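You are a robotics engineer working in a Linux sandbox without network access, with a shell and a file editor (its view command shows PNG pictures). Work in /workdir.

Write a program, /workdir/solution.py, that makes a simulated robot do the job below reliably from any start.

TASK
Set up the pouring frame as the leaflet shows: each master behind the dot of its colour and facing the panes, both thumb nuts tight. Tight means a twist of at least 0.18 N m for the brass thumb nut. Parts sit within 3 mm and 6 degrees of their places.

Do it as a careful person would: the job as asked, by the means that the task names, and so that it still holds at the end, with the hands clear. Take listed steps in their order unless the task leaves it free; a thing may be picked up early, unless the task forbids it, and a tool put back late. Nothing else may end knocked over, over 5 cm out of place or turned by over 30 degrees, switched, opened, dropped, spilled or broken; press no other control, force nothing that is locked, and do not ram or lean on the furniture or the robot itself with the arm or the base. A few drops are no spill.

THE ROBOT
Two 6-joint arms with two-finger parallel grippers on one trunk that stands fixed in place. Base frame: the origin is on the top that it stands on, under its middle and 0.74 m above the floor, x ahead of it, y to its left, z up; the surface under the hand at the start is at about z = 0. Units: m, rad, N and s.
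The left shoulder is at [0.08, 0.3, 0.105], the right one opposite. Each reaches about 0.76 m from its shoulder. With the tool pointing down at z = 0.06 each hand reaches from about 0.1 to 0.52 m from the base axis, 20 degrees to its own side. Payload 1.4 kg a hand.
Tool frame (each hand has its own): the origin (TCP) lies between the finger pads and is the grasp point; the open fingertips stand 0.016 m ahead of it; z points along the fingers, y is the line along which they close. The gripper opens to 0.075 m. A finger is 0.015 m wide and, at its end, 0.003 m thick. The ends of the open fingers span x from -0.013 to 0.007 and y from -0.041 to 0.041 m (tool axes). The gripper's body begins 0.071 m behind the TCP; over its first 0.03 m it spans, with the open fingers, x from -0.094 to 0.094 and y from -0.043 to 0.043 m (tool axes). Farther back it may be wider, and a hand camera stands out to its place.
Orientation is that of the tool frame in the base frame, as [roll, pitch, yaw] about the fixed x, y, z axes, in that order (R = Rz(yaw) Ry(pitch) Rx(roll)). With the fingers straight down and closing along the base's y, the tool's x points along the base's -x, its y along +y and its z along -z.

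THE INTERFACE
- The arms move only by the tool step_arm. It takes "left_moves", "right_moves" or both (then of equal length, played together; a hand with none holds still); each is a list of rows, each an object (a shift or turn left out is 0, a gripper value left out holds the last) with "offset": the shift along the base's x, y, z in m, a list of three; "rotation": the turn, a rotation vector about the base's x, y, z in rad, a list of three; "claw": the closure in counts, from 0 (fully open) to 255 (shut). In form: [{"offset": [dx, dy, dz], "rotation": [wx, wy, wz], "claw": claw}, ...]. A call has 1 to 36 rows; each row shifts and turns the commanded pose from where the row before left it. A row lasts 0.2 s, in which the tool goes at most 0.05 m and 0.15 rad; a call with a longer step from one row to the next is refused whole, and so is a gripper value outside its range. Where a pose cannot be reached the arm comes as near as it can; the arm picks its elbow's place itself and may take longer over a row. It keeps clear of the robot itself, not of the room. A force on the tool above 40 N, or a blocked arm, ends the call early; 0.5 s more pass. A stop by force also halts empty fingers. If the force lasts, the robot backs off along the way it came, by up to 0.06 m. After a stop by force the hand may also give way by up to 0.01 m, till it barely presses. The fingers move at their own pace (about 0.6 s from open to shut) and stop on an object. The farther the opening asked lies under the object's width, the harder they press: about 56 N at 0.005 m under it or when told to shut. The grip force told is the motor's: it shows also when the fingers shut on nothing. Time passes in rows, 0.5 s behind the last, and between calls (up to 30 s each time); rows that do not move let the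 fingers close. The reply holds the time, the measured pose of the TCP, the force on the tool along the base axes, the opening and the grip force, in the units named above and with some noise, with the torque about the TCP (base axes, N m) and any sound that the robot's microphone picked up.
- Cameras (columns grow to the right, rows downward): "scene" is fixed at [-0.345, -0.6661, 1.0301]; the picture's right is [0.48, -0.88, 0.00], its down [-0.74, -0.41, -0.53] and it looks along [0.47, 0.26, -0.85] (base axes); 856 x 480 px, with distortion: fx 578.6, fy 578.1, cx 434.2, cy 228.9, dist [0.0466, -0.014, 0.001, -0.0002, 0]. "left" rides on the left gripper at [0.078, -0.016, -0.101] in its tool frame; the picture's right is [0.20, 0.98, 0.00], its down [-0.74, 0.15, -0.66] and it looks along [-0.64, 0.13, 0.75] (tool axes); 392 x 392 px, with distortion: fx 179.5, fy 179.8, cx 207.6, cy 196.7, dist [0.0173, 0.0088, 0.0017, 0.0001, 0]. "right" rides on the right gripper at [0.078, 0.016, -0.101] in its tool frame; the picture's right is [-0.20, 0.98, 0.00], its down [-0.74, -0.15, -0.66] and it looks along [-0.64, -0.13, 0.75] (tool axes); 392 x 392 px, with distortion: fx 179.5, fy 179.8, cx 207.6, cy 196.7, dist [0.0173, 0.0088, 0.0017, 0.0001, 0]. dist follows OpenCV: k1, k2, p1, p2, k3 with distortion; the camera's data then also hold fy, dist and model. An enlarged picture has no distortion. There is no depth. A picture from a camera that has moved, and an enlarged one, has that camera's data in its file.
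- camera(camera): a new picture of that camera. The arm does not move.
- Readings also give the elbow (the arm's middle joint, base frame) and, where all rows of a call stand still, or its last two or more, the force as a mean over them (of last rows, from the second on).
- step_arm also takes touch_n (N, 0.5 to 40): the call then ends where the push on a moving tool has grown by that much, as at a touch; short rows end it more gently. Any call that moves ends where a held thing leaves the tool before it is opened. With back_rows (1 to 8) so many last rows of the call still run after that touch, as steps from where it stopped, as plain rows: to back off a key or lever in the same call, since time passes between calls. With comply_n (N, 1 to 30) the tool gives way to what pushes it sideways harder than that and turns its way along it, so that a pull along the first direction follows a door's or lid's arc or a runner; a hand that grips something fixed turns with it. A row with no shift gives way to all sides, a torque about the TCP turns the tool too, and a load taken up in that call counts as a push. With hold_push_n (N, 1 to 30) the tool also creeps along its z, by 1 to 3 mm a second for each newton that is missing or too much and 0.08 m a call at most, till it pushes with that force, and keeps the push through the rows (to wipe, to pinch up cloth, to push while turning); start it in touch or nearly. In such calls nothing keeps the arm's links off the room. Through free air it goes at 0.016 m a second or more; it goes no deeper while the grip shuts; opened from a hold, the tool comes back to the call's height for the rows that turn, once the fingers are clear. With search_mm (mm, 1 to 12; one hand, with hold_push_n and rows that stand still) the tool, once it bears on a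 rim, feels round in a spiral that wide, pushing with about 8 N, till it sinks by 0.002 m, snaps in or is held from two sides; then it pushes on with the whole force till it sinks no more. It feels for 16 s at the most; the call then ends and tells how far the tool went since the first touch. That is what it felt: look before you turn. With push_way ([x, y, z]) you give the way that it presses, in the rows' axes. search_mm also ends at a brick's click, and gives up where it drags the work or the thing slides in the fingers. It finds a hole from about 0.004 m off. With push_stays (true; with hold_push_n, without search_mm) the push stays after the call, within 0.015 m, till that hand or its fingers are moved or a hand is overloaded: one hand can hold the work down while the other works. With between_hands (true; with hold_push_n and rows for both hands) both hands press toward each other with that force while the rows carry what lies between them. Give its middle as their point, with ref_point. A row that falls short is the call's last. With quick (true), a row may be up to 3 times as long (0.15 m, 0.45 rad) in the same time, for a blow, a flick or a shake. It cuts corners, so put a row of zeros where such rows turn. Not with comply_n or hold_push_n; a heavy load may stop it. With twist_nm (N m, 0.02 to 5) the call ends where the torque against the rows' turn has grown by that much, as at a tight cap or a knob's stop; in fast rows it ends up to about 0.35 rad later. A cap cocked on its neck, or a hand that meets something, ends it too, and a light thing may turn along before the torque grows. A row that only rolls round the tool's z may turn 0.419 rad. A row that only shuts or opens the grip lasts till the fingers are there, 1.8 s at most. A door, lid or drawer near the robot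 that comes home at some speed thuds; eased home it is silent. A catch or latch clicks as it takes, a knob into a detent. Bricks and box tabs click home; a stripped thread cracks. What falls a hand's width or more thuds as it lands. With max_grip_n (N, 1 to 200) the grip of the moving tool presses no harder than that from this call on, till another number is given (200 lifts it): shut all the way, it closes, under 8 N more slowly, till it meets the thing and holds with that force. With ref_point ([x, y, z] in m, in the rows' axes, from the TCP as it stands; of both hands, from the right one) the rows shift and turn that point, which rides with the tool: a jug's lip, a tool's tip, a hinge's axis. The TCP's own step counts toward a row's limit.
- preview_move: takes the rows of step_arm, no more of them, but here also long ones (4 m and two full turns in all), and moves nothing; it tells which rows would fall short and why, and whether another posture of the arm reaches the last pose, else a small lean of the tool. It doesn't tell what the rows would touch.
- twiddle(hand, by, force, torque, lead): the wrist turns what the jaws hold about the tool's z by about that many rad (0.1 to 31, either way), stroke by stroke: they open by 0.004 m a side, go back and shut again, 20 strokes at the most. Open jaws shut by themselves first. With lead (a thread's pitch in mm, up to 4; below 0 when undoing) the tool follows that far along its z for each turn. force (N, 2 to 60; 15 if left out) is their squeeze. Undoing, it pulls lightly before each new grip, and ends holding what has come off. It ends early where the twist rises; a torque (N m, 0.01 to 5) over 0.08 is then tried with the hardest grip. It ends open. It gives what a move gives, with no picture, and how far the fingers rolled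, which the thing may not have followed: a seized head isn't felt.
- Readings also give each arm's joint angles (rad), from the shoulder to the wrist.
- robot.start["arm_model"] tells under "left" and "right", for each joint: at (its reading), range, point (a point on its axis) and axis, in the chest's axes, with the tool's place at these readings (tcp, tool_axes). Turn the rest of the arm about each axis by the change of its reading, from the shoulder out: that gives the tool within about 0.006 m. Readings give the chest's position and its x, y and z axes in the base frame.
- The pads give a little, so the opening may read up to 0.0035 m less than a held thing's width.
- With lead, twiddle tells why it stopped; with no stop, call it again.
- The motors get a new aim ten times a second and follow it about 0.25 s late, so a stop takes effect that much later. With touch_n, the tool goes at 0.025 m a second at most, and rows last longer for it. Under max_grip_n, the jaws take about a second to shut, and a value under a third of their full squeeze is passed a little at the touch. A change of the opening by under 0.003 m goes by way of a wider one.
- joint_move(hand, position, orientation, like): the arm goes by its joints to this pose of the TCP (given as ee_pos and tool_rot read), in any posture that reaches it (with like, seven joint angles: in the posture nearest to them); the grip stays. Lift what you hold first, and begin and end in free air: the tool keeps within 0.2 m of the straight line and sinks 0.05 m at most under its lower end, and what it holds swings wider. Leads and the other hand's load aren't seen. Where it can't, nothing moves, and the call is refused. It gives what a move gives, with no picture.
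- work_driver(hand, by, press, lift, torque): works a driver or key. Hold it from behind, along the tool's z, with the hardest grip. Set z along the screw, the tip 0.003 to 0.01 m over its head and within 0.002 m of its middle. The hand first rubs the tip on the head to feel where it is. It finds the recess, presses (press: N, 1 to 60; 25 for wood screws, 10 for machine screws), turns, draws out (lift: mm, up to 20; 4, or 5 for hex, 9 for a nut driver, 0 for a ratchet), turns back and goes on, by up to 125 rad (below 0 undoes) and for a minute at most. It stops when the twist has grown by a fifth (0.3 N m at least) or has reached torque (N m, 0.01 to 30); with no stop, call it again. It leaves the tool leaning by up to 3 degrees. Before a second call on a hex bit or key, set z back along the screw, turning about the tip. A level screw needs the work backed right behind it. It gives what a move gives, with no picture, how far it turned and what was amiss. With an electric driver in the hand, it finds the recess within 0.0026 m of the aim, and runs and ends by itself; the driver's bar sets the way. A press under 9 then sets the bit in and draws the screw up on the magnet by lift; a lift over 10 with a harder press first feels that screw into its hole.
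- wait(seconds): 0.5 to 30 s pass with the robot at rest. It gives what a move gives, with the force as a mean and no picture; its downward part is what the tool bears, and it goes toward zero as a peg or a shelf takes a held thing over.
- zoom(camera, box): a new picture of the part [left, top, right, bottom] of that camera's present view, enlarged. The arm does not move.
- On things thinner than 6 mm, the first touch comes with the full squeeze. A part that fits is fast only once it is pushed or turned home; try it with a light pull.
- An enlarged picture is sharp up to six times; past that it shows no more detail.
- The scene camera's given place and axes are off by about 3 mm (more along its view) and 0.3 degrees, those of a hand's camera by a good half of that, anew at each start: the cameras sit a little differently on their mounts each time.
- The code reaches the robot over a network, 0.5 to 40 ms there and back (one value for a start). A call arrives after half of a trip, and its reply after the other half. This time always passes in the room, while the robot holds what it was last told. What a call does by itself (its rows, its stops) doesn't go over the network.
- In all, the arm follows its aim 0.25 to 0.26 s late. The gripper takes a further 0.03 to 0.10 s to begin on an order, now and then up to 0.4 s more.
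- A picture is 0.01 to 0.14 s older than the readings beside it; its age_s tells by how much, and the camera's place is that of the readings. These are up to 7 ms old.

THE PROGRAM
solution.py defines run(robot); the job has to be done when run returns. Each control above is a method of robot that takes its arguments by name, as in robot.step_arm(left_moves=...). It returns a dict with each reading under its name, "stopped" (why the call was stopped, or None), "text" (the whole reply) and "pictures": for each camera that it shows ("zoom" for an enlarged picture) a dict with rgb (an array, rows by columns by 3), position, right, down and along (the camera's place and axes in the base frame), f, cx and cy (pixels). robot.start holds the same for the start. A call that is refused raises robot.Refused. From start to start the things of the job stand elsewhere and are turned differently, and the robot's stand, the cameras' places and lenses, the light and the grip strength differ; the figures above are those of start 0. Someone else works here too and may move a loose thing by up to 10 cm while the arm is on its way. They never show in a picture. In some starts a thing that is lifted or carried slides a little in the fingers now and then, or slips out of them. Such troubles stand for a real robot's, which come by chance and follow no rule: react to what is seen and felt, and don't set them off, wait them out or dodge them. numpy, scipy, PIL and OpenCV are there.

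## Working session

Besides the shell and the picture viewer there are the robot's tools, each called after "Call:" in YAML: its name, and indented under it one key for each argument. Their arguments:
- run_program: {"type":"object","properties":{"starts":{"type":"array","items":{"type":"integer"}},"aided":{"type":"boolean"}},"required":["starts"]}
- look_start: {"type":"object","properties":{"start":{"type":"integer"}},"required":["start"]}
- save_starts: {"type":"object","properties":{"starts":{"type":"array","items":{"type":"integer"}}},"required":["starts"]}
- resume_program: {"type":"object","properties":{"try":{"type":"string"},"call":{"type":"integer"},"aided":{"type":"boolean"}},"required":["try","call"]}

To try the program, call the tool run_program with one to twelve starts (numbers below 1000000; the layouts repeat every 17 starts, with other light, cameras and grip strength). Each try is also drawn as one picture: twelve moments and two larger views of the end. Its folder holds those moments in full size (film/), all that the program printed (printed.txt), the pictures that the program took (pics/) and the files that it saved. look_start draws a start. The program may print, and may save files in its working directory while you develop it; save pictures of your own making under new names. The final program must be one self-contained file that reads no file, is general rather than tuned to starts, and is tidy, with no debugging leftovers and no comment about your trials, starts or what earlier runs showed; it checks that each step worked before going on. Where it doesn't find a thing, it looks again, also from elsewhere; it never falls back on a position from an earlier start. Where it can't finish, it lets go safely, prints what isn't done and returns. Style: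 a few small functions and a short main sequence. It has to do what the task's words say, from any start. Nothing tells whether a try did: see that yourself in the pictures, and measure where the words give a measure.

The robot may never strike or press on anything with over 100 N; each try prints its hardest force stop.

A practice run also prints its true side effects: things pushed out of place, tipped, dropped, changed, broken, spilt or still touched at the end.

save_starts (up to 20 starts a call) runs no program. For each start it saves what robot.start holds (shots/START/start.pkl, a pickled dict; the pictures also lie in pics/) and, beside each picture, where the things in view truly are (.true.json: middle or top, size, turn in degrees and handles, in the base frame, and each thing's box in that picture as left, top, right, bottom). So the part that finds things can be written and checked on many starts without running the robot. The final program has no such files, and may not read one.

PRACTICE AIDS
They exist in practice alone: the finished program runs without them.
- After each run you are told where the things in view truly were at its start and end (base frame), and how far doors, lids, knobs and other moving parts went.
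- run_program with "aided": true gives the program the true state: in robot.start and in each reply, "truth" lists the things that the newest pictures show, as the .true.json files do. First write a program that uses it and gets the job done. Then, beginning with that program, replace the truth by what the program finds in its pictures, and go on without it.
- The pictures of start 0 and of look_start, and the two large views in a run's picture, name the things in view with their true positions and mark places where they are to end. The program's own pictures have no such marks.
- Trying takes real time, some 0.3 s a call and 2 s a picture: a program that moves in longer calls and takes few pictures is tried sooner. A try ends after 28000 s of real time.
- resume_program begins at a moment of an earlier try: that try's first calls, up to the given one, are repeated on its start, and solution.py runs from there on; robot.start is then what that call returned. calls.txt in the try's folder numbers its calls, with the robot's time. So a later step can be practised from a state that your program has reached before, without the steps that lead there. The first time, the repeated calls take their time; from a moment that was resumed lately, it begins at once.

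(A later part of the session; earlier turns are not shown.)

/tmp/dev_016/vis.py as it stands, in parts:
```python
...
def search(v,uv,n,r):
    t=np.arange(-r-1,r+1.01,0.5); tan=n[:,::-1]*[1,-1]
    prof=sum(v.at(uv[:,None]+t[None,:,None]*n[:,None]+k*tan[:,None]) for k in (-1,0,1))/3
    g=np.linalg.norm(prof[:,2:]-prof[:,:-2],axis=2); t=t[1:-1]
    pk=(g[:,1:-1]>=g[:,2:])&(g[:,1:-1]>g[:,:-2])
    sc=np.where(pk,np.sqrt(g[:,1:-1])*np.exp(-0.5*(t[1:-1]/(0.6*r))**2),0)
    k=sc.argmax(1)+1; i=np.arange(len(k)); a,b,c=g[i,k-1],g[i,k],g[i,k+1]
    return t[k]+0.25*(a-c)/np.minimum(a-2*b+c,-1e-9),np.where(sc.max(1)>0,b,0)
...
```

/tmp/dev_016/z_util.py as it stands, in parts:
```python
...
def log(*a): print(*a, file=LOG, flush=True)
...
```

Call:
run_program:
  starts: [35,34,50,37,41,47,48,2,5,8,9,11]
  aided: true

```text
start 35: the program ran to its end; ended at 767 s after 294 calls; force stops 0; side effects: none; picture: runs/017_start35/film.png
truly, at the start (base frame, m): pouring frame middle [0.319, 0.085, 0.056], turned -94.0 degrees; silver signet master middle [0.315, -0.202, 0.026], turned -95.0 degrees; brass sprue former middle [0.352, -0.43, 0.011], turned 116.0 degrees; gold band master middle [0.323, -0.114, 0.025], turned -95.0 degrees; brass sprue former middle [0.491, -0.131, 0.011], turned 92.0 degrees; copper stone master middle [0.311, -0.245, 0.029], turned -95.0 degrees; brass sprue former middle [0.123, -0.191, 0.011], turned -151.0 degrees; teal heart master middle [0.319, -0.158, 0.025], turned -95.0 degrees; aluminium divider middle [0.295, 0.306, 0.044], turned -5.0 degrees; aluminium divider middle [0.349, 0.301, 0.044], turned -5.0 degrees; aluminium divider middle [0.404, 0.296, 0.044], turned -5.0 degrees; clear pane middle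 [0.385, -0.224, 0.04], turned -88.0 degrees; clear pane middle [0.427, -0.223, 0.04], turned -88.0 degrees; blue top plate middle [0.416, 0.037, 0.005], turned -93.0 degrees; brass thumb nut middle [0.278, -0.398, 0.008], turned -67.0 degrees; brass thumb nut middle [0.238, -0.31, 0.008], turned -92.0 degrees
truly, at the end (base frame, m): pouring frame middle [0.319, 0.085, 0.056], turned -94.0 degrees; brass sprue former middle [0.321, 0.11, 0.02], turned 11.0 degrees; silver signet master middle [0.315, -0.202, 0.026], turned -95.0 degrees; brass sprue former middle [0.317, 0.06, 0.02], turned 125.0 degrees; gold band master middle [0.323, -0.114, 0.025], turned -95.0 degrees; brass sprue former middle [0.491, -0.131, 0.011], turned 92.0 degrees; copper stone master middle [0.311, -0.245, 0.029], turned -95.0 degrees; brass sprue former middle [0.177, -0.202, 0.008], turned 165.0 degrees; teal heart master middle [0.319, -0.158, 0.025], turned -95.0 degrees; aluminium divider middle [0.295, 0.306, 0.044], turned -5.0 degrees; aluminium divider middle [0.349, 0.301, 0.044], turned -5.0 degrees; aluminium divider middle [0.404, 0.296, 0.044], turned -5.0 degrees; clear pane middle [0.385, -0.224, 0.04], turned -88.0 degrees; clear pane middle [0.427, -0.223, 0.04], turned -88.0 degrees; blue top plate middle [0.416, 0.037, 0.005], turned -93.0 degrees; brass thumb nut middle [0.278, -0.398, 0.008], turned -67.0 degrees
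Trying again, as the former is not where it was seen.
Trying again, as the former slipped out of the fingers.
Trying again, as no hand can bring the former to its place.
Trying again, as no hand can bring the former to its place.
Trying again, as no hand can bring the former to its place.
Not done: the four formers and the steps after it, as no hand can bring the former to its place.

start 34: the program ran to its end; ended at 1458 s after 950 calls; force stops 4, the hardest at 44 N; side effects: pf plate is still touched; picture: runs/017_start34/film.png
truly, at the start (base frame, m): pouring frame middle [0.26, -0.265, 0.056], turned -87.0 degrees; brass sprue former middle [0.051, -0.441, 0.011], turned -60.0 degrees; silver signet master middle [0.263, -0.589, 0.026], turned -86.0 degrees; brass sprue former middle [0.106, -0.666, 0.011], turned 41.0 degrees; gold band master middle [0.257, -0.501, 0.025], turned -86.0 degrees; brass sprue former middle [0.422, -0.74, 0.011], turned -14.0 degrees; copper stone master middle [0.267, -0.633, 0.029], turned -86.0 degrees; brass sprue former middle [0.048, -0.511, 0.011], turned -15.0 degrees; teal heart master middle [0.26, -0.545, 0.025], turned -86.0 degrees; aluminium divider middle [0.273, -0.068, 0.044], turned 6.0 degrees; aluminium divider middle [0.328, -0.062, 0.044], turned 6.0 degrees; aluminium divider middle [0.382, -0.056, 0.044], turned 6.0 degrees; clear pane middle [0.355, -0.584, 0.04], turned -90.0 degrees; clear pane middle [0.397, -0.585, 0.04], turned -90.0 degrees; blue top plate middle [0.378, -0.325, 0.005], turned -98.0 degrees; brass thumb nut middle [0.216, -0.706, 0.008], turned -89.0 degrees
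truly, at the end (base frame, m): pouring frame middle [0.261, -0.265, 0.056], turned -87.0 degrees; brass sprue former middle [0.262, -0.29, 0.02], turned 107.0 degrees; silver signet master middle [0.257, -0.19, 0.043], turned 93.0 degrees; brass sprue former middle [0.265, -0.339, 0.02], turned -47.0 degrees; gold band master middle [0.26, -0.241, 0.042], turned -86.0 degrees; brass sprue former middle [0.257, -0.19, 0.02], turned 124.0 degrees; copper stone master middle [0.262, -0.29, 0.046], turned -87.0 degrees; brass sprue former middle [0.26, -0.24, 0.02], turned 17.0 degrees; teal heart master middle [0.265, -0.339, 0.042], turned 93.0 degrees; aluminium divider middle [0.263, -0.315, 0.046], turned -87.0 degrees; aluminium divider middle [0.258, -0.215, 0.046], turned -87.0 degrees; aluminium divider middle [0.261, -0.265, 0.046], turned -87.0 degrees; clear pane middle [0.275, -0.268, 0.085], turned 92.0 degrees; clear pane middle [0.246, -0.265, 0.051], turned 93.0 degrees; blue top plate middle [0.268, -0.264, 0.142], turned 90.0 degrees; brass thumb nut middle [0.216, -0.706, 0.008], turned -89.0 degrees
Trying again, as the frame is not where it was seen.
Trying again, as there is no room for the hand at the plate.
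Trying again, as there is no room for the hand at the plate.
Trying again, as there is no room for the hand at the plate.
Trying again, as there is no room for the hand at the plate.
Not done: the top plate and the steps after it, as there is no room for the hand at the plate.
The hands are not clear, as there is no room for the hand at the plate.

start 50: the program ran to its end; ended at 1667 s after 950 calls; force stops 0; side effects: pf pane1 is still touched; picture: runs/017_start50/film.png
truly, at the start (base frame, m): pouring frame middle [0.307, 0.158, 0.056], turned -97.0 degrees; brass sprue former middle [0.347, -0.208, 0.011], turned -111.0 degrees; silver signet master middle [0.187, -0.017, 0.026], turned -96.0 degrees; brass sprue former middle [0.218, 0.275, 0.011], turned 160.0 degrees; gold band master middle [0.196, 0.07, 0.025], turned -96.0 degrees; brass sprue former middle [0.294, -0.141, 0.011], turned -108.0 degrees; copper stone master middle [0.182, -0.061, 0.029], turned -96.0 degrees; teal heart master middle [0.192, 0.026, 0.025], turned -96.0 degrees; aluminium divider middle [0.204, 0.409, 0.044], turned -9.0 degrees; aluminium divider middle [0.258, 0.4, 0.044], turned -9.0 degrees; aluminium divider middle [0.313, 0.391, 0.044], turned -9.0 degrees; clear pane middle [0.433, -0.108, 0.04], turned -79.0 degrees; clear pane middle [0.475, -0.099, 0.04], turned -79.0 degrees; blue top plate middle [0.417, 0.154, 0.005], turned -94.0 degrees; brass thumb nut middle [0.344, -0.125, 0.008], turned -58.0 degrees; brass thumb nut middle [0.211, -0.179, 0.008], turned 171.0 degrees
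truly, at the end (base frame, m): pouring frame middle [0.308, 0.158, 0.056], turned -97.0 degrees; brass sprue former middle [0.311, 0.183, 0.02], turned -130.0 degrees; silver signet master middle [0.317, 0.233, 0.043], turned -97.0 degrees; gold band master middle [0.311, 0.183, 0.042], turned -98.0 degrees; brass sprue former middle [0.317, 0.233, 0.02], turned -38.0 degrees; brass sprue former middle [0.305, 0.131, 0.022], turned 31.0 degrees; teal heart master middle [0.299, 0.084, 0.042], turned -97.0 degrees; aluminium divider middle [0.314, 0.208, 0.046], turned -98.0 degrees; aluminium divider middle [0.301, 0.106, 0.046], turned -97.0 degrees; aluminium divider middle [0.305, 0.138, 0.047], turned -97.0 degrees; clear pane middle [0.291, 0.163, 0.168], turned -99.0 degrees; clear pane middle [0.475, -0.099, 0.04], turned -79.0 degrees; blue top plate middle [0.417, 0.154, 0.005], turned -94.0 degrees; brass thumb nut middle [0.344, -0.125, 0.008], turned -58.0 degrees; divider board middle [0.258, 0.4, 0.008], turned -99.0 degrees; wax runner middle [0.279, 0.504, 0.009], turned -70.0 degrees
Trying again, as the fingers missed the former.
Trying again, as the pane does not go in.
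Trying again, as there is no room for the hand at the pane.
Trying again, as there is no room for the hand at the pane.
Trying again, as there is no room for the hand at the pane.
Trying again, as there is no room for the hand at the pane.
Not done: the two panes and the steps after it, as there is no room for the hand at the pane.
The hands are not clear, as there is no room for the hand at the pane.

start 37: the program ran to its end; ended at 1457 s after 922 calls; force stops 1, the hardest at 40 N; side effects: none; picture: runs/017_start37/film.png
truly, at the start (base frame, m): pouring frame middle [0.331, 0.064, 0.056], turned -95.0 degrees; brass sprue former middle [0.323, -0.41, 0.011], turned 168.0 degrees; silver signet master middle [0.317, -0.232, 0.026], turned -90.0 degrees; brass sprue former middle [0.408, -0.428, 0.011], turned 30.0 degrees; gold band master middle [0.317, -0.144, 0.025], turned -90.0 degrees; brass sprue former middle [0.119, -0.136, 0.011], turned -43.0 degrees; copper stone master middle [0.317, -0.276, 0.029], turned -90.0 degrees; brass sprue former middle [0.531, -0.251, 0.011], turned 89.0 degrees; teal heart master middle [0.317, -0.188, 0.025], turned -90.0 degrees; aluminium divider middle [0.254, 0.296, 0.044], turned -18.0 degrees; aluminium divider middle [0.306, 0.279, 0.044], turned -18.0 degrees; aluminium divider middle [0.358, 0.262, 0.044], turned -18.0 degrees; clear pane middle [0.397, -0.213, 0.04], turned -87.0 degrees; clear pane middle [0.439, -0.21, 0.04], turned -87.0 degrees; blue top plate middle [0.432, 0.038, 0.005], turned -88.0 degrees; brass thumb nut middle [0.238, -0.367, 0.008], turned 64.0 degrees
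truly, at the end (base frame, m): pouring frame middle [0.331, 0.064, 0.056], turned -95.0 degrees; brass sprue former middle [0.333, 0.089, 0.02], turned -105.0 degrees; silver signet master middle [0.338, 0.139, 0.043], turned -95.0 degrees; brass sprue former middle [0.329, 0.039, 0.02], turned 41.0 degrees; gold band master middle [0.333, 0.088, 0.042], turned -95.0 degrees; brass sprue former middle [0.325, -0.011, 0.02], turned -17.0 degrees; copper stone master middle [0.33, 0.038, 0.046], turned -95.0 degrees; brass sprue former middle [0.337, 0.139, 0.02], turned 131.0 degrees; teal heart master middle [0.325, -0.011, 0.042], turned -94.0 degrees; aluminium divider middle [0.335, 0.114, 0.046], turned -94.0 degrees; aluminium divider middle [0.327, 0.017, 0.046], turned -95.0 degrees; aluminium divider middle [0.331, 0.064, 0.046], turned -94.0 degrees; clear pane middle [0.346, 0.062, 0.051], turned -95.0 degrees; clear pane middle [0.304, 0.065, 0.051], turned -88.0 degrees; blue top plate middle [0.432, 0.038, 0.005], turned -88.0 degrees; brass thumb nut middle [0.238, -0.367, 0.008], turned 64.0 degrees
Trying again, as the pane is not where it was put.
Trying again, as a pane is not found.
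Trying again, as a pane is not found.
Trying again, as a pane is not found.
Trying again, as a pane is not found.
Not done: the two panes and the steps after it, as a pane is not found.

start 41: the program ran to its end; ended at 2053 s after 1199 calls; force stops 0; side effects: none; picture: runs/017_start41/film.png
truly, at the start (base frame, m): pouring frame middle [0.322, 0.076, 0.056], turned -90.0 degrees; brass sprue former middle [0.494, 0.001, 0.011], turned -124.0 degrees; silver signet master middle [0.219, -0.197, 0.026], turned -97.0 degrees; brass sprue former middle [0.254, 0.11, 0.011], turned 16.0 degrees; gold band master middle [0.229, -0.11, 0.025], turned -97.0 degrees; brass sprue former middle [0.32, -0.383, 0.011], turned 94.0 degrees; copper stone master middle [0.213, -0.241, 0.029], turned -97.0 degrees; brass sprue former middle [0.54, -0.267, 0.011], turned 72.0 degrees; teal heart master middle [0.224, -0.154, 0.025], turned -97.0 degrees; aluminium divider middle [0.25, 0.308, 0.044], turned -6.0 degrees; aluminium divider middle [0.304, 0.303, 0.044], turned -6.0 degrees; aluminium divider middle [0.359, 0.297, 0.044], turned -6.0 degrees; clear pane middle [0.394, -0.189, 0.04], turned -98.0 degrees; clear pane middle [0.436, -0.196, 0.04], turned -98.0 degrees; blue top plate middle [0.427, 0.064, 0.005], turned -84.0 degrees; brass thumb nut middle [0.278, -0.323, 0.008], turned -16.0 degrees
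truly, at the end (base frame, m): pouring frame middle [0.322, 0.076, 0.056], turned -90.0 degrees; brass sprue former middle [0.323, 0.101, 0.02], turned -35.0 degrees; brass sprue former middle [0.322, 0.051, 0.02], turned 168.0 degrees; brass sprue former middle [0.322, 0.001, 0.02], turned -65.0 degrees; aluminium divider middle [0.323, 0.126, 0.046], turned -90.0 degrees; aluminium divider middle [0.323, 0.076, 0.046], turned -90.0 degrees; aluminium divider middle [0.322, 0.026, 0.046], turned -90.0 degrees; clear pane middle [0.308, 0.077, 0.051], turned -90.0 degrees; clear pane middle [0.337, 0.075, 0.051], turned -90.0 degrees; blue top plate middle [0.322, 0.077, 0.091], turned -90.0 degrees; brass thumb nut middle [0.322, -0.033, 0.104], turned -46.0 degrees; brass thumb nut middle [0.323, 0.185, 0.104], turned -32.0 degrees; valve parts board middle [0.262, -0.569, 0.01], turned -90.0 degrees; copper nozzle tip middle [0.286, -0.545, 0.03], turned -90.0 degrees; white heater cartridge middle [0.286, -0.593, 0.026], turned -90.0 degrees; wax runner middle [0.279, 0.505, 0.009], turned -90.0 degrees
Trying again, as the nut is not where it was seen.
The pouring frame is set up.

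start 47: the program ran to its end; ended at 2277 s after 1248 calls; force stops 0; side effects: none; picture: runs/017_start47/film.png
truly, at the start (base frame, m): pouring frame middle [0.302, -0.229, 0.056], turned -100.0 degrees; brass sprue former middle [0.183, -0.348, 0.011], turned -62.0 degrees; silver signet master middle [0.215, -0.53, 0.026], turned -100.0 degrees; brass sprue former middle [0.265, -0.67, 0.011], turned -136.0 degrees; gold band master middle [0.23, -0.443, 0.025], turned -100.0 degrees; brass sprue former middle [0.192, -0.151, 0.011], turned -21.0 degrees; copper stone master middle [0.207, -0.573, 0.029], turned -100.0 degrees; brass sprue former middle [0.23, -0.723, 0.011], turned -153.0 degrees; teal heart master middle [0.222, -0.486, 0.025], turned -100.0 degrees; aluminium divider middle [0.272, -0.051, 0.044], turned 2.0 degrees; aluminium divider middle [0.327, -0.049, 0.044], turned 2.0 degrees; aluminium divider middle [0.382, -0.046, 0.044], turned 2.0 degrees; clear pane middle [0.409, -0.54, 0.04], turned -93.0 degrees; clear pane middle [0.451, -0.542, 0.04], turned -93.0 degrees; blue top plate middle [0.45, -0.232, 0.005], turned -87.0 degrees; brass thumb nut middle [0.184, -0.652, 0.008], turned -60.0 degrees
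truly, at the end (base frame, m): pouring frame middle [0.302, -0.229, 0.056], turned -100.0 degrees; brass sprue former middle [0.289, -0.302, 0.02], turned -54.0 degrees; silver signet master middle [0.314, -0.154, 0.043], turned 80.0 degrees; brass sprue former middle [0.298, -0.253, 0.02], turned -176.0 degrees; gold band master middle [0.307, -0.204, 0.042], turned 80.0 degrees; brass sprue former middle [0.306, -0.204, 0.02], turned -166.0 degrees; copper stone master middle [0.297, -0.253, 0.046], turned -99.0 degrees; brass sprue former middle [0.315, -0.155, 0.02], turned 92.0 degrees; teal heart master middle [0.293, -0.309, 0.033], turned -99.0 degrees; aluminium divider middle [0.272, -0.051, 0.044], turned 2.0 degrees; aluminium divider middle [0.327, -0.049, 0.044], turned 2.0 degrees; aluminium divider middle [0.382, -0.046, 0.044], turned 2.0 degrees; clear pane middle [0.409, -0.54, 0.04], turned -93.0 degrees; clear pane middle [0.451, -0.542, 0.04], turned -93.0 degrees; blue top plate middle [0.45, -0.232, 0.005], turned -87.0 degrees; brass thumb nut middle [0.184, -0.652, 0.008], turned -60.0 degrees
Trying again, as the teal is not where it was put.
Trying again, as a teal is not found.
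Trying again, as a teal is not found.
Trying again, as a teal is not found.
Trying again, as a teal is not found.
Not done: the teal master and the steps after it, as a teal is not found.

start 48: the program ran to its end; ended at 926 s after 384 calls; force stops 0; side effects: none; picture: runs/017_start48/film.png
truly, at the start (base frame, m): pouring frame middle [0.33, 0.171, 0.056], turned -92.0 degrees; brass sprue former middle [0.507, -0.139, 0.011], turned -141.0 degrees; silver signet master middle [0.3, -0.096, 0.026], turned -93.0 degrees; brass sprue former middle [0.061, -0.164, 0.011], turned -115.0 degrees; gold band master middle [0.305, -0.009, 0.025], turned -93.0 degrees; brass sprue former middle [0.497, 0.013, 0.011], turned -115.0 degrees; copper stone master middle [0.298, -0.14, 0.029], turned -93.0 degrees; brass sprue former middle [0.448, -0.297, 0.011], turned 174.0 degrees; teal heart master middle [0.303, -0.052, 0.025], turned -93.0 degrees; aluminium divider middle [0.249, 0.378, 0.044], turned -21.0 degrees; aluminium divider middle [0.3, 0.359, 0.044], turned -21.0 degrees; clear pane middle [0.385, -0.091, 0.04], turned -95.0 degrees; clear pane middle [0.427, -0.095, 0.04], turned -95.0 degrees; blue top plate middle [0.473, 0.205, 0.005], turned -91.0 degrees; brass thumb nut middle [0.241, -0.265, 0.008], turned 68.0 degrees; brass thumb nut middle [0.279, -0.206, 0.008], turned -106.0 degrees
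truly, at the end (base frame, m): pouring frame middle [0.33, 0.171, 0.056], turned -92.0 degrees; brass sprue former middle [0.507, -0.139, 0.011], turned -141.0 degrees; silver signet master middle [0.3, -0.096, 0.026], turned -93.0 degrees; brass sprue former middle [0.061, -0.164, 0.011], turned -115.0 degrees; gold band master middle [0.305, -0.009, 0.025], turned -93.0 degrees; brass sprue former middle [0.497, 0.013, 0.011], turned -115.0 degrees; copper stone master middle [0.298, -0.14, 0.029], turned -93.0 degrees; brass sprue former middle [0.329, 0.147, 0.02], turned -174.0 degrees; teal heart master middle [0.303, -0.052, 0.025], turned -93.0 degrees; aluminium divider middle [0.197, 0.398, 0.044], turned -21.0 degrees; aluminium divider middle [0.249, 0.378, 0.044], turned -21.0 degrees; aluminium divider middle [0.3, 0.359, 0.044], turned -21.0 degrees; clear pane middle [0.385, -0.091, 0.04], turned -95.0 degrees; clear pane middle [0.427, -0.095, 0.04], turned -95.0 degrees; blue top plate middle [0.473, 0.205, 0.005], turned -91.0 degrees; brass thumb nut middle [0.241, -0.265, 0.008], turned 68.0 degrees
Trying again, as the fingers missed the former.
Trying again, as the fingers missed the former.
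Trying again, as the fingers missed the former.
Trying again, as the fingers missed the former.
Trying again, as the fingers missed the former.
Not done: the four formers and the steps after it, as the fingers missed the former.

start 2: the program crashed; ended at 4223 s after 2244 calls; force stops 0; side effects: none; picture: runs/017_start2/film.png
truly, at the start (base frame, m): pouring frame middle [0.339, 0.187, 0.056], turned -90.0 degrees; brass sprue former middle [0.109, 0.024, 0.011], turned -154.0 degrees; brass sprue former middle [0.259, 0.034, 0.011], turned 39.0 degrees; gold band master middle [0.316, -0.029, 0.025], turned -90.0 degrees; brass sprue former middle [0.314, 0.03, 0.011], turned 122.0 degrees; brass sprue former middle [0.078, -0.093, 0.011], turned -65.0 degrees; teal heart master middle [0.316, -0.073, 0.025], turned -90.0 degrees; aluminium divider middle [0.3, 0.391, 0.044], turned 4.0 degrees; aluminium divider middle [0.355, 0.395, 0.044], turned 4.0 degrees; aluminium divider middle [0.41, 0.399, 0.044], turned 4.0 degrees; clear pane middle [0.404, -0.101, 0.04], turned -72.0 degrees; clear pane middle [0.444, -0.088, 0.04], turned -72.0 degrees; blue top plate middle [0.46, 0.182, 0.005], turned -90.0 degrees; brass thumb nut middle [0.386, -0.25, 0.008], turned -51.0 degrees; brass thumb nut middle [0.2, -0.166, 0.008], turned -74.0 degrees; divider board middle [0.355, 0.395, 0.008], turned -86.0 degrees
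truly, at the end (base frame, m): pouring frame middle [0.339, 0.187, 0.056], turned -90.0 degrees; brass sprue former middle [0.109, 0.024, 0.011], turned -154.0 degrees; silver signet master middle [0.349, 0.183, 0.02], turned -75.0 degrees; brass sprue former middle [0.364, 0.21, 0.027], turned 166.0 degrees; gold band master middle [0.341, 0.202, 0.024], turned -97.0 degrees; brass sprue former middle [0.078, -0.093, 0.011], turned -65.0 degrees; aluminium divider middle [0.3, 0.391, 0.044], turned 4.0 degrees; aluminium divider middle [0.355, 0.395, 0.044], turned 4.0 degrees; aluminium divider middle [0.417, 0.226, 0.003], turned 123.0 degrees; clear pane middle [0.404, -0.101, 0.04], turned -72.0 degrees; clear pane middle [0.444, -0.088, 0.04], turned -72.0 degrees; blue top plate middle [0.46, 0.182, 0.005], turned -90.0 degrees; brass thumb nut middle [0.386, -0.25, 0.008], turned -51.0 degrees; divider board middle [0.355, 0.395, 0.008], turned -86.0 degrees; wax runner middle [0.279, 0.504, 0.009], turned -70.0 degrees; rubber sprue base middle [0.422, 0.565, 0.01], turned -90.0 degrees
Trying again, as the former slipped out of the fingers.
Trying again, as the former slipped out of the fingers.
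Trying again, as the silver slipped out of the fingers.
Trying again, as a silver is not found.
Trying again, as the copper is not where it was put.
Trying again, as no hand can bring the copper to its place.
Trying again, as the teal is not where it was put.
Trying again, as a teal is not found.
Trying again, as the divider slipped out of the fingers.
Traceback (most recent call last):
  File "solution.py", line 1765, in run
    _run2(robot)
    ~~~~~^^^^^^^
  File "solution.py", line 1723, in run
    _run(Watch(robot)); save(ROOM[0], 'end'); log('END', LAST.get('time_s'))
    ~~~~^^^^^^^^^^^^^^
  File "solution.py", line 1614, in run
    step(room, *args)
    ~~~~^^^^^^^^^^^^^
  File "solution.py", line 1745, in fit
    try: _fit(room, name, seats)
         ~~~~^^^^^^^^^^^^^^^^^^^
  File "solution.py", line 1579, in fit
    persist(room, fit_one, name, places)
    ~~~~~~~^^^^^^^^^^^^^^^^^^^^^^^^^^^^^
  File "solution.py", line 1569, in persist
    return step(room, *args)
  File "solution.py", line 1656, in g
    try: r = f(*a, **k)
             ~^^^^^^^^^
  File "solution.py", line 1544, in fit_one
    part, place, arm, grip = next_move(room, parts, places)
                             ~~~~~~~~~^^^^^^^^^^^^^^^^^^^^^
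  File "solution.py", line 1514, in next_move
    takes = np.array([take_costs(room, part, part.pose, part.approaches, ways) for part in parts])
                      ~~~~~~~~~~^^^^^^^^^^^^^^^^^^^^^^^^^^^^^^^^^^^^^^^^^^^^^^
  File "solution.py", line 1056, in take_costs
    return grip_costs(room, part, T, turns, ways, 0.025, JAW_ROOM)
  File "solution.py", line 1047, in grip_costs
    tools, widths, own = (np.array(column) for column in zip(*ways))
    ^^^^^^^^^^^^^^^^^^
ValueError: not enough values to unpack (expected 3, got 0)

start 5: the program ran to its end; ended at 2403 s after 1166 calls; force stops 1, the hardest at 40 N; side effects: none; picture: runs/017_start5/film.png
truly, at the start (base frame, m): pouring frame middle [0.29, 0.046, 0.056], turned -88.0 degrees; brass sprue former middle [0.334, -0.313, 0.011], turned 119.0 degrees; silver signet master middle [0.3, -0.22, 0.026], turned -97.0 degrees; brass sprue former middle [0.174, 0.054, 0.011], turned -148.0 degrees; gold band master middle [0.311, -0.132, 0.025], turned -97.0 degrees; brass sprue former middle [0.489, -0.321, 0.011], turned 100.0 degrees; copper stone master middle [0.295, -0.263, 0.029], turned -97.0 degrees; brass sprue former middle [0.445, 0.014, 0.011], turned -34.0 degrees; teal heart master middle [0.306, -0.176, 0.025], turned -97.0 degrees; aluminium divider middle [0.305, 0.234, 0.044], turned -2.0 degrees; aluminium divider middle [0.36, 0.232, 0.044], turned -2.0 degrees; clear pane middle [0.454, -0.179, 0.04], turned -86.0 degrees; clear pane middle [0.496, -0.177, 0.04], turned -86.0 degrees; blue top plate middle [0.47, 0.238, 0.005], turned 84.0 degrees; brass thumb nut middle [0.155, -0.213, 0.008], turned 144.0 degrees; brass thumb nut middle [0.323,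 -0.39, 0.008], turned -90.0 degrees
truly, at the end (base frame, m): pouring frame middle [0.29, 0.046, 0.056], turned -88.0 degrees; brass sprue former middle [0.267, 0.043, 0.024], turned -129.0 degrees; gold band master middle [0.146, -0.035, 0.004], turned 72.0 degrees; brass sprue former middle [0.489, -0.321, 0.011], turned 100.0 degrees; copper stone master middle [0.242, -0.12, 0.016], turned 140.0 degrees; brass sprue former middle [0.445, 0.014, 0.011], turned -34.0 degrees; aluminium divider middle [0.288, 0.096, 0.046], turned 92.0 degrees; aluminium divider middle [0.292, -0.004, 0.046], turned 93.0 degrees; aluminium divider middle [0.29, 0.046, 0.046], turned 93.0 degrees; clear pane middle [0.454, -0.179, 0.04], turned -86.0 degrees; clear pane middle [0.496, -0.177, 0.04], turned -86.0 degrees; blue top plate middle [0.291, 0.047, 0.091], turned 92.0 degrees; brass thumb nut middle [0.294, -0.063, 0.11], turned -21.0 degrees; brass thumb nut middle [0.286, 0.155, 0.11], turned 76.0 degrees; brass strainer middle [0.19, -0.545, 0.024], turned -90.0 degrees; valve spring middle [0.19, -0.593, 0.026], turned -90.0 degrees
Trying again, as the former slipped out of the fingers.
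Trying again, as no hand can bring the former to its place.
Trying again, as there is no room for the hand at the silver.
Trying again, as the gold slipped out of the fingers.
Trying again, as the gold slipped out of the fingers.
Trying again, as the copper slipped out of the fingers.
Trying again, as no hand can bring the copper to its place.
Trying again, as the plate slipped out of the fingers.
Trying again, as the nut slipped out of the fingers.
The pouring frame is set up.

start 8: the program ran to its end; ended at 3000 s after 1722 calls; force stops 0; side effects: none; picture: runs/017_start8/film.png
truly, at the start (base frame, m): pouring frame middle [0.322, 0.177, 0.056], turned -92.0 degrees; brass sprue former middle [0.122, -0.054, 0.011], turned -81.0 degrees; silver signet master middle [0.331, -0.119, 0.026], turned -90.0 degrees; brass sprue former middle [0.398, 0.066, 0.011], turned 82.0 degrees; gold band master middle [0.331, -0.031, 0.025], turned -90.0 degrees; brass sprue former middle [0.242, 0.134, 0.011], turned 8.0 degrees; copper stone master middle [0.331, -0.163, 0.029], turned -90.0 degrees; brass sprue former middle [0.244, 0.038, 0.011], turned 54.0 degrees; teal heart master middle [0.331, -0.075, 0.025], turned -90.0 degrees; aluminium divider middle [0.26, 0.393, 0.044], turned 8.0 degrees; aluminium divider middle [0.314, 0.401, 0.044], turned 8.0 degrees; aluminium divider middle [0.369, 0.408, 0.044], turned 8.0 degrees; clear pane middle [0.398, -0.135, 0.04], turned -94.0 degrees; clear pane middle [0.44, -0.138, 0.04], turned -94.0 degrees; blue top plate middle [0.447, 0.17, 0.005], turned -90.0 degrees; brass thumb nut middle [0.282, -0.282, 0.008], turned -106.0 degrees
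truly, at the end (base frame, m): pouring frame middle [0.322, 0.177, 0.056], turned -92.0 degrees; silver signet master middle [0.325, 0.252, 0.043], turned 88.0 degrees; brass sprue former middle [0.323, 0.201, 0.02], turned 4.0 degrees; gold band master middle [0.323, 0.201, 0.042], turned -93.0 degrees; brass sprue former middle [0.325, 0.252, 0.02], turned 110.0 degrees; copper stone master middle [0.322, 0.151, 0.046], turned -92.0 degrees; brass sprue former middle [0.321, 0.152, 0.02], turned 158.0 degrees; aluminium divider middle [0.322, 0.177, 0.046], turned -92.0 degrees; aluminium divider middle [0.385, 0.295, 0.003], turned -67.0 degrees; aluminium divider middle [0.321, 0.127, 0.046], turned -92.0 degrees; clear pane middle [0.398, -0.135, 0.04], turned -94.0 degrees; clear pane middle [0.44, -0.138, 0.04], turned -94.0 degrees; blue top plate middle [0.322, 0.178, 0.091], turned -92.0 degrees; brass thumb nut middle [0.151, -0.324, 0.013], turned -127.0 degrees; brass thumb nut middle [0.221, -0.19, 0.008], turned -101.0 degrees; wax runner middle [0.279, 0.504, 0.009], turned -70.0 degrees
Trying again, as the former slipped out of the fingers.
Trying again, as the teal slipped out of the fingers.
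Trying again, as no hand can bring the teal to its place.
Trying again, as the divider slipped out of the fingers.
Trying again, as a divider is not found.
Trying again, as a divider is not found.
Trying again, as the nut slipped out of the fingers.
Trying again, as no hand can bring the nut to its place.
The pouring frame is set up.

start 9: the program ran to its end; ended at 3757 s after 2131 calls; force stops 0; side effects: none; picture: runs/017_start9/film.png
truly, at the start (base frame, m): pouring frame middle [0.354, -0.017, 0.056], turned -87.0 degrees; brass sprue former middle [0.271, -0.129, 0.011], turned -107.0 degrees; silver signet master middle [0.247, -0.337, 0.026], turned -77.0 degrees; brass sprue former middle [0.454, -0.124, 0.011], turned 8.0 degrees; gold band master middle [0.228, -0.251, 0.025], turned -77.0 degrees; brass sprue former middle [0.383, -0.523, 0.011], turned -169.0 degrees; copper stone master middle [0.256, -0.38, 0.029], turned -77.0 degrees; brass sprue former middle [0.211, -0.07, 0.011], turned -159.0 degrees; teal heart master middle [0.237, -0.294, 0.025], turned -77.0 degrees; aluminium divider middle [0.149, 0.131, 0.044], turned -32.0 degrees; aluminium divider middle [0.195, 0.102, 0.044], turned -32.0 degrees; aluminium divider middle [0.242, 0.073, 0.044], turned -32.0 degrees; clear pane middle [0.391, -0.322, 0.04], turned -80.0 degrees; clear pane middle [0.432, -0.315, 0.04], turned -80.0 degrees; blue top plate middle [0.47, 0.038, 0.005], turned -95.0 degrees; brass thumb nut middle [0.196, -0.462, 0.008], turned -117.0 degrees
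truly, at the end (base frame, m): pouring frame middle [0.354, -0.017, 0.056], turned -87.0 degrees; brass sprue former middle [0.358, -0.092, 0.02], turned -148.0 degrees; silver signet master middle [0.33, -0.015, 0.02], turned 51.0 degrees; brass sprue former middle [0.355, -0.042, 0.02], turned -48.0 degrees; brass sprue former middle [0.35, 0.058, 0.02], turned -90.0 degrees; copper stone master middle [0.356, -0.291, 0.013], turned -84.0 degrees; brass sprue former middle [0.352, 0.008, 0.02], turned -140.0 degrees; teal heart master middle [0.327, -0.329, 0.003], turned 48.0 degrees; aluminium divider middle [0.354, -0.017, 0.046], turned -88.0 degrees; aluminium divider middle [0.351, 0.033, 0.046], turned 93.0 degrees; aluminium divider middle [0.357, -0.067, 0.046], turned -87.0 degrees; clear pane middle [0.391, -0.322, 0.04], turned -80.0 degrees; clear pane middle [0.432, -0.315, 0.04], turned -80.0 degrees; blue top plate middle [0.353, -0.017, 0.091], turned -87.0 degrees; brass thumb nut middle [0.348, 0.092, 0.11], turned 38.0 degrees; brass thumb nut middle [0.359, -0.126, 0.11], turned -64.0 degrees
Trying again, as the silver slipped out of the fingers.
Trying again, as a silver is not found.
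Trying again, as the gold slipped out of the fingers.
Trying again, as a gold is not found.
Trying again, as the copper slipped out of the fingers.
Trying again, as a copper is not found.
Trying again, as the teal slipped out of the fingers.
Trying again, as no hand can bring the teal to its place.
The pouring frame is set up.

start 11: the program crashed; ended at 1011 s after 602 calls; force stops 0; side effects: none; picture: runs/017_start11/film.png
truly, at the start (base frame, m): pouring frame middle [0.346, 0.172, 0.056], turned -85.0 degrees; brass sprue former middle [0.492, -0.081, 0.011], turned -37.0 degrees; silver signet master middle [0.31, -0.09, 0.026], turned -86.0 degrees; brass sprue former middle [0.254, 0.218, 0.011], turned 93.0 degrees; gold band master middle [0.303, -0.002, 0.025], turned -86.0 degrees; brass sprue former middle [0.264, 0.137, 0.011], turned -39.0 degrees; copper stone master middle [0.314, -0.134, 0.029], turned -86.0 degrees; brass sprue former middle [0.189, -0.026, 0.011], turned -39.0 degrees; teal heart master middle [0.307, -0.046, 0.025], turned -86.0 degrees; aluminium divider middle [0.287, 0.388, 0.044], turned 7.0 degrees; aluminium divider middle [0.342, 0.395, 0.044], turned 7.0 degrees; clear pane middle [0.397, -0.107, 0.04], turned -92.0 degrees; clear pane middle [0.439, -0.109, 0.04], turned -92.0 degrees; blue top plate middle [0.455, 0.197, 0.005], turned -93.0 degrees; brass thumb nut middle [0.268, -0.215, 0.008], turned 146.0 degrees; brass thumb nut middle [0.331, -0.257, 0.008], turned 57.0 degrees
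truly, at the end (base frame, m): pouring frame middle [0.346, 0.172, 0.056], turned -85.0 degrees; brass sprue former middle [0.348, 0.147, 0.02], turned -92.0 degrees; silver signet master middle [0.338, 0.247, 0.043], turned -85.0 degrees; brass sprue former middle [0.353, 0.097, 0.02], turned -51.0 degrees; gold band master middle [0.344, 0.197, 0.042], turned -84.0 degrees; brass sprue former middle [0.338, 0.247, 0.02], turned 46.0 degrees; copper stone master middle [0.348, 0.146, 0.046], turned -84.0 degrees; brass sprue former middle [0.344, 0.197, 0.02], turned -79.0 degrees; teal heart master middle [0.352, 0.097, 0.042], turned -85.0 degrees; aluminium divider middle [0.232, 0.382, 0.044], turned 7.0 degrees; aluminium divider middle [0.287, 0.388, 0.044], turned 7.0 degrees; aluminium divider middle [0.415, 0.251, 0.003], turned -105.0 degrees; clear pane middle [0.397, -0.107, 0.04], turned -92.0 degrees; clear pane middle [0.439, -0.109, 0.04], turned -92.0 degrees; blue top plate middle [0.455, 0.197, 0.005], turned -93.0 degrees; brass thumb nut middle [0.268, -0.215, 0.008], turned 146.0 degrees
Trying again, as the former slipped out of the fingers.
Trying again, as the divider slipped out of the fingers.
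Traceback (most recent call last):
  File "solution.py", line 1765, in run
    _run2(robot)
    ~~~~~^^^^^^^
  File "solution.py", line 1723, in run
    _run(Watch(robot)); save(ROOM[0], 'end'); log('END', LAST.get('time_s'))
    ~~~~^^^^^^^^^^^^^^
  File "solution.py", line 1614, in run
    step(room, *args)
    ~~~~^^^^^^^^^^^^^
  File "solution.py", line 1745, in fit
    try: _fit(room, name, seats)
         ~~~~^^^^^^^^^^^^^^^^^^^
  File "solution.py", line 1579, in fit
    persist(room, fit_one, name, places)
    ~~~~~~~^^^^^^^^^^^^^^^^^^^^^^^^^^^^^
  File "solution.py", line 1569, in persist
    return step(room, *args)
  File "solution.py", line 1656, in g
    try: r = f(*a, **k)
             ~^^^^^^^^^
  File "solution.py", line 1544, in fit_one
    part, place, arm, grip = next_move(room, parts, places)
                             ~~~~~~~~~^^^^^^^^^^^^^^^^^^^^^
  File "solution.py", line 1514, in next_move
    takes = np.array([take_costs(room, part, part.pose, part.approaches, ways) for part in parts])
                      ~~~~~~~~~~^^^^^^^^^^^^^^^^^^^^^^^^^^^^^^^^^^^^^^^^^^^^^^
  File "solution.py", line 1056, in take_costs
    return grip_costs(room, part, T, turns, ways, 0.025, JAW_ROOM)
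  File "solution.py", line 1047, in grip_costs
    tools, widths, own = (np.array(column) for column in zip(*ways))
    ^^^^^^^^^^^^^^^^^^
ValueError: not enough values to unpack (expected 3, got 0)
```

```bash
cd /workdir; cat > dev/lg.py <<'E'
import sys,re
run,pat,before,after=sys.argv[1],sys.argv[2],int(sys.argv[3]),int(sys.argv[4]); nth=int(sys.argv[5]) if len(sys.argv)>5 else 0
L=[re.sub(r'\[ ','[',re.sub(r'\s+',' ',l)).replace(' ]',']').strip() for l in open(f'/workdir/runs/{run}/log.txt') if 'set_jaws' not in l or 'f=0' not in l]
L=[re.sub(r' dz .*','',l) if 'settle True' in l else l for l in L]
k=[i for i,l in enumerate(L) if re.search(pat,l)][nth]
print('\n'.join(l[:150] for l in L[max(0,k-before):k+after+1]))
E
python3 dev/lg.py 017_start47 '== teal' 0 27; echo; python3 dev/lg.py 017_start50 '== divider' 0 26 2
```

```text
== teal [0.21 -0.49 0.] right lean 0 w 6 at [0. 0. 30.] t 870.9
#247 right MASTER_BOARD met 0.87 [-0.4 -0. 0.2 0.3 0.3 -0.8] at [179. -509. 6.]
settle True t=882 miss [-0.4 -0.1 0.2 -0. 0.3 0.3]
#248 right MASTER_BOARD met 0.80 [-0.3 -0.1 0.1 0.7 0.9 -0.6] at [180. -508. 6.]
settle True t=885 miss [0. 0. 0. 0.4 0.1 -0.6]
settle True t=887 miss [0.1 0.2 0. -0.2 0.4 -0.5]
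set_jaws 0.0 -> 5.1 f=60
#249 right teal met 1.00 [0.4 -0.3 -0. 0.2 1. 0.7] at [209. -493. 78.]
locate_load teal true-believed [1.36 1.61 0.17] tilt 1 span 39/38.9 at [-36. -269. 68.]
put_in frame [0. -75. 22.]
#250 right FRAME met 0.87 [-0.2 -0.1 0.3 0.2 -0.3 0.1] at [291. -234. 18.]
#251 right teal met 0.94 [0.3 -0.1 -0. 0.1 1. 0.7] at [281. -307. 152.]
locate_load teal true-believed [-0.08 -0.29 0.96] tilt 0 span 39/38.8 at [2. -74. 142.]
settle True t=907 miss [-0. 0.2 -0. -0.4 0.2 -0.4]
#252 right FRAME met 0.98 [-0.1 0. 0.2 -0.3 0. -0.1] at [291. -233. 17.]
#253 right teal met 0.00 [0. 0. -0. -0. -0. -0.] at [278. -309. 68.]
#254 right teal met 0.72 [-11.4 -0.1 0. -0. -4.4 2.5] at [278. -308. 70.]
locate_load teal true-believed [0.22 1.43 -0.73] tilt 1 span 40/39.7 at [-0. -77. 61.]
settle True t=914 miss [-0.1 -0.2 -0. -0.3 0.2 -0.3]
push lag [-0.08 0.08 6.32] on frame [-0.15 -74.75 31.23]
push lag [0.14 -0.02 8.84] on frame [0.13 -74.77 31.02]
push lag [-0.16 0.57 9.96] on frame [0.14 -74.17 30.82]
push lag [0.45 -0.23 11.28] on frame [0.9 -74.74 30.91]
push lag [1.76 0.57 11.99] on frame [2.28 -73.87 30.66]
push lag [-0.89 -0.39 -0.18] on frame [-0.91 -75.39 40.84]
#255 right FRAME met 0.97 [0.1 -0.1 -0. 0.6 -0.5 0.6] at [291. -234. 18.]
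#256 right teal met 0.00 [0. 0. -0. 0. 0. -0.] at [277. -308. 70.]
#257 right teal met 0.00 [0. 0. -0. 0. 0. -0.] at [277. -308. 70.]

== divider [0.18 0.41 0.] left lean 0 w 6 at [0. 0. 66.] t 1151.2
#184 left DIVIDER_BOARD met 0.91 [0.3 -0.1 -0.2 1.1 -0.6 0.2] at [239. 407. 7.]
settle True t=1166 miss [-0.1 0.3 -0. 0.1 0.2 -0.]
#185 left DIVIDER_BOARD met 0.94 [0.3 -0.3 0.2 -0.4 0.1 0.6] at [238. 407. 7.]
settle True t=1169 miss [0.2 -0.3 -0.1 -0.1 0.6 0.2]
settle True t=1170 miss [-0. 0. 0.1 -0.3 -0.5 0.1]
set_jaws 0.0 -> 4.9 f=54
#186 left DIVIDER met 0.81 [-0.7 0.1 -0.3 0. -0.8 0.4] at [183. 411. 128.]
locate_load divider true-believed [3.1 -0.26 -0.74] tilt 0 span 80/79.8 at [-136. 236. 128.]
put_in frame [0. 50. 6.]
#187 left FRAME met 0.96 [0. 0.1 -0.2 -1. -0.4 -0.4] at [297. 166. 17.]
#188 left DIVIDER met 0.94 [-0.2 -0.1 -0.1 0.1 -0.7 0.3] at [304. 214. 139.]
locate_load divider true-believed [0.16 -0.04 -1.89] tilt 1 span 80/80.0 at [2. 50. 139.]
settle True t=1189 miss [-0.1 0.3 0.1 -0.2 0.2 -0.2]
#189 left FRAME met 0.96 [-0.1 0.3 -0.2 -1.5 -0.4 0.4] at [296. 166. 18.]
#190 left DIVIDER met 0.87 [-0.1 -0.1 0.1 0.2 -0.9 0.7] at [301. 215. 65.]
locate_load divider true-believed [1.21 0.5 -1.55] tilt 1 span 80/79.7 at [-0. 50. 65.]
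settle True t=1192 miss [0.2 0. -0.2 -0.2 0.3 0.3]
push lag [0.19 0.43 2.67] on frame [0.4 50.43 13.2]
push lag [0.32 0.34 2.57] on frame [0.57 50.37 6.7]
push lag [0.43 0.65 4.57] on frame [0.63 50.66 6.5]
#191 left FRAME met 0.97 [-0. 0.2 0.1 -0.9 0.7 0.2] at [297. 167. 18.]
#192 left DIVIDER met 0.68 [0.1 0.1 -0.3 -0. -1. -0.1] at [301. 216. 46.]
confirm divider true-believed [2.02 -0.51 0.06] tilt 0 span 80/79.6 at [-1. 50. 46.] mytilt 0.1
== pane [0.44 -0.1 0.01] left lean 23 w 4 at [-0. -75. 63.] t 1198.0
#193 left PANE_BOARD met 0.89 [-0.3 0. 0.1 -0.2 0.2 0.9] at [455. -91. 8.]
settle True t=1210 miss [-0. -0.1 0.2 0.6 -0.6 -0.]
```

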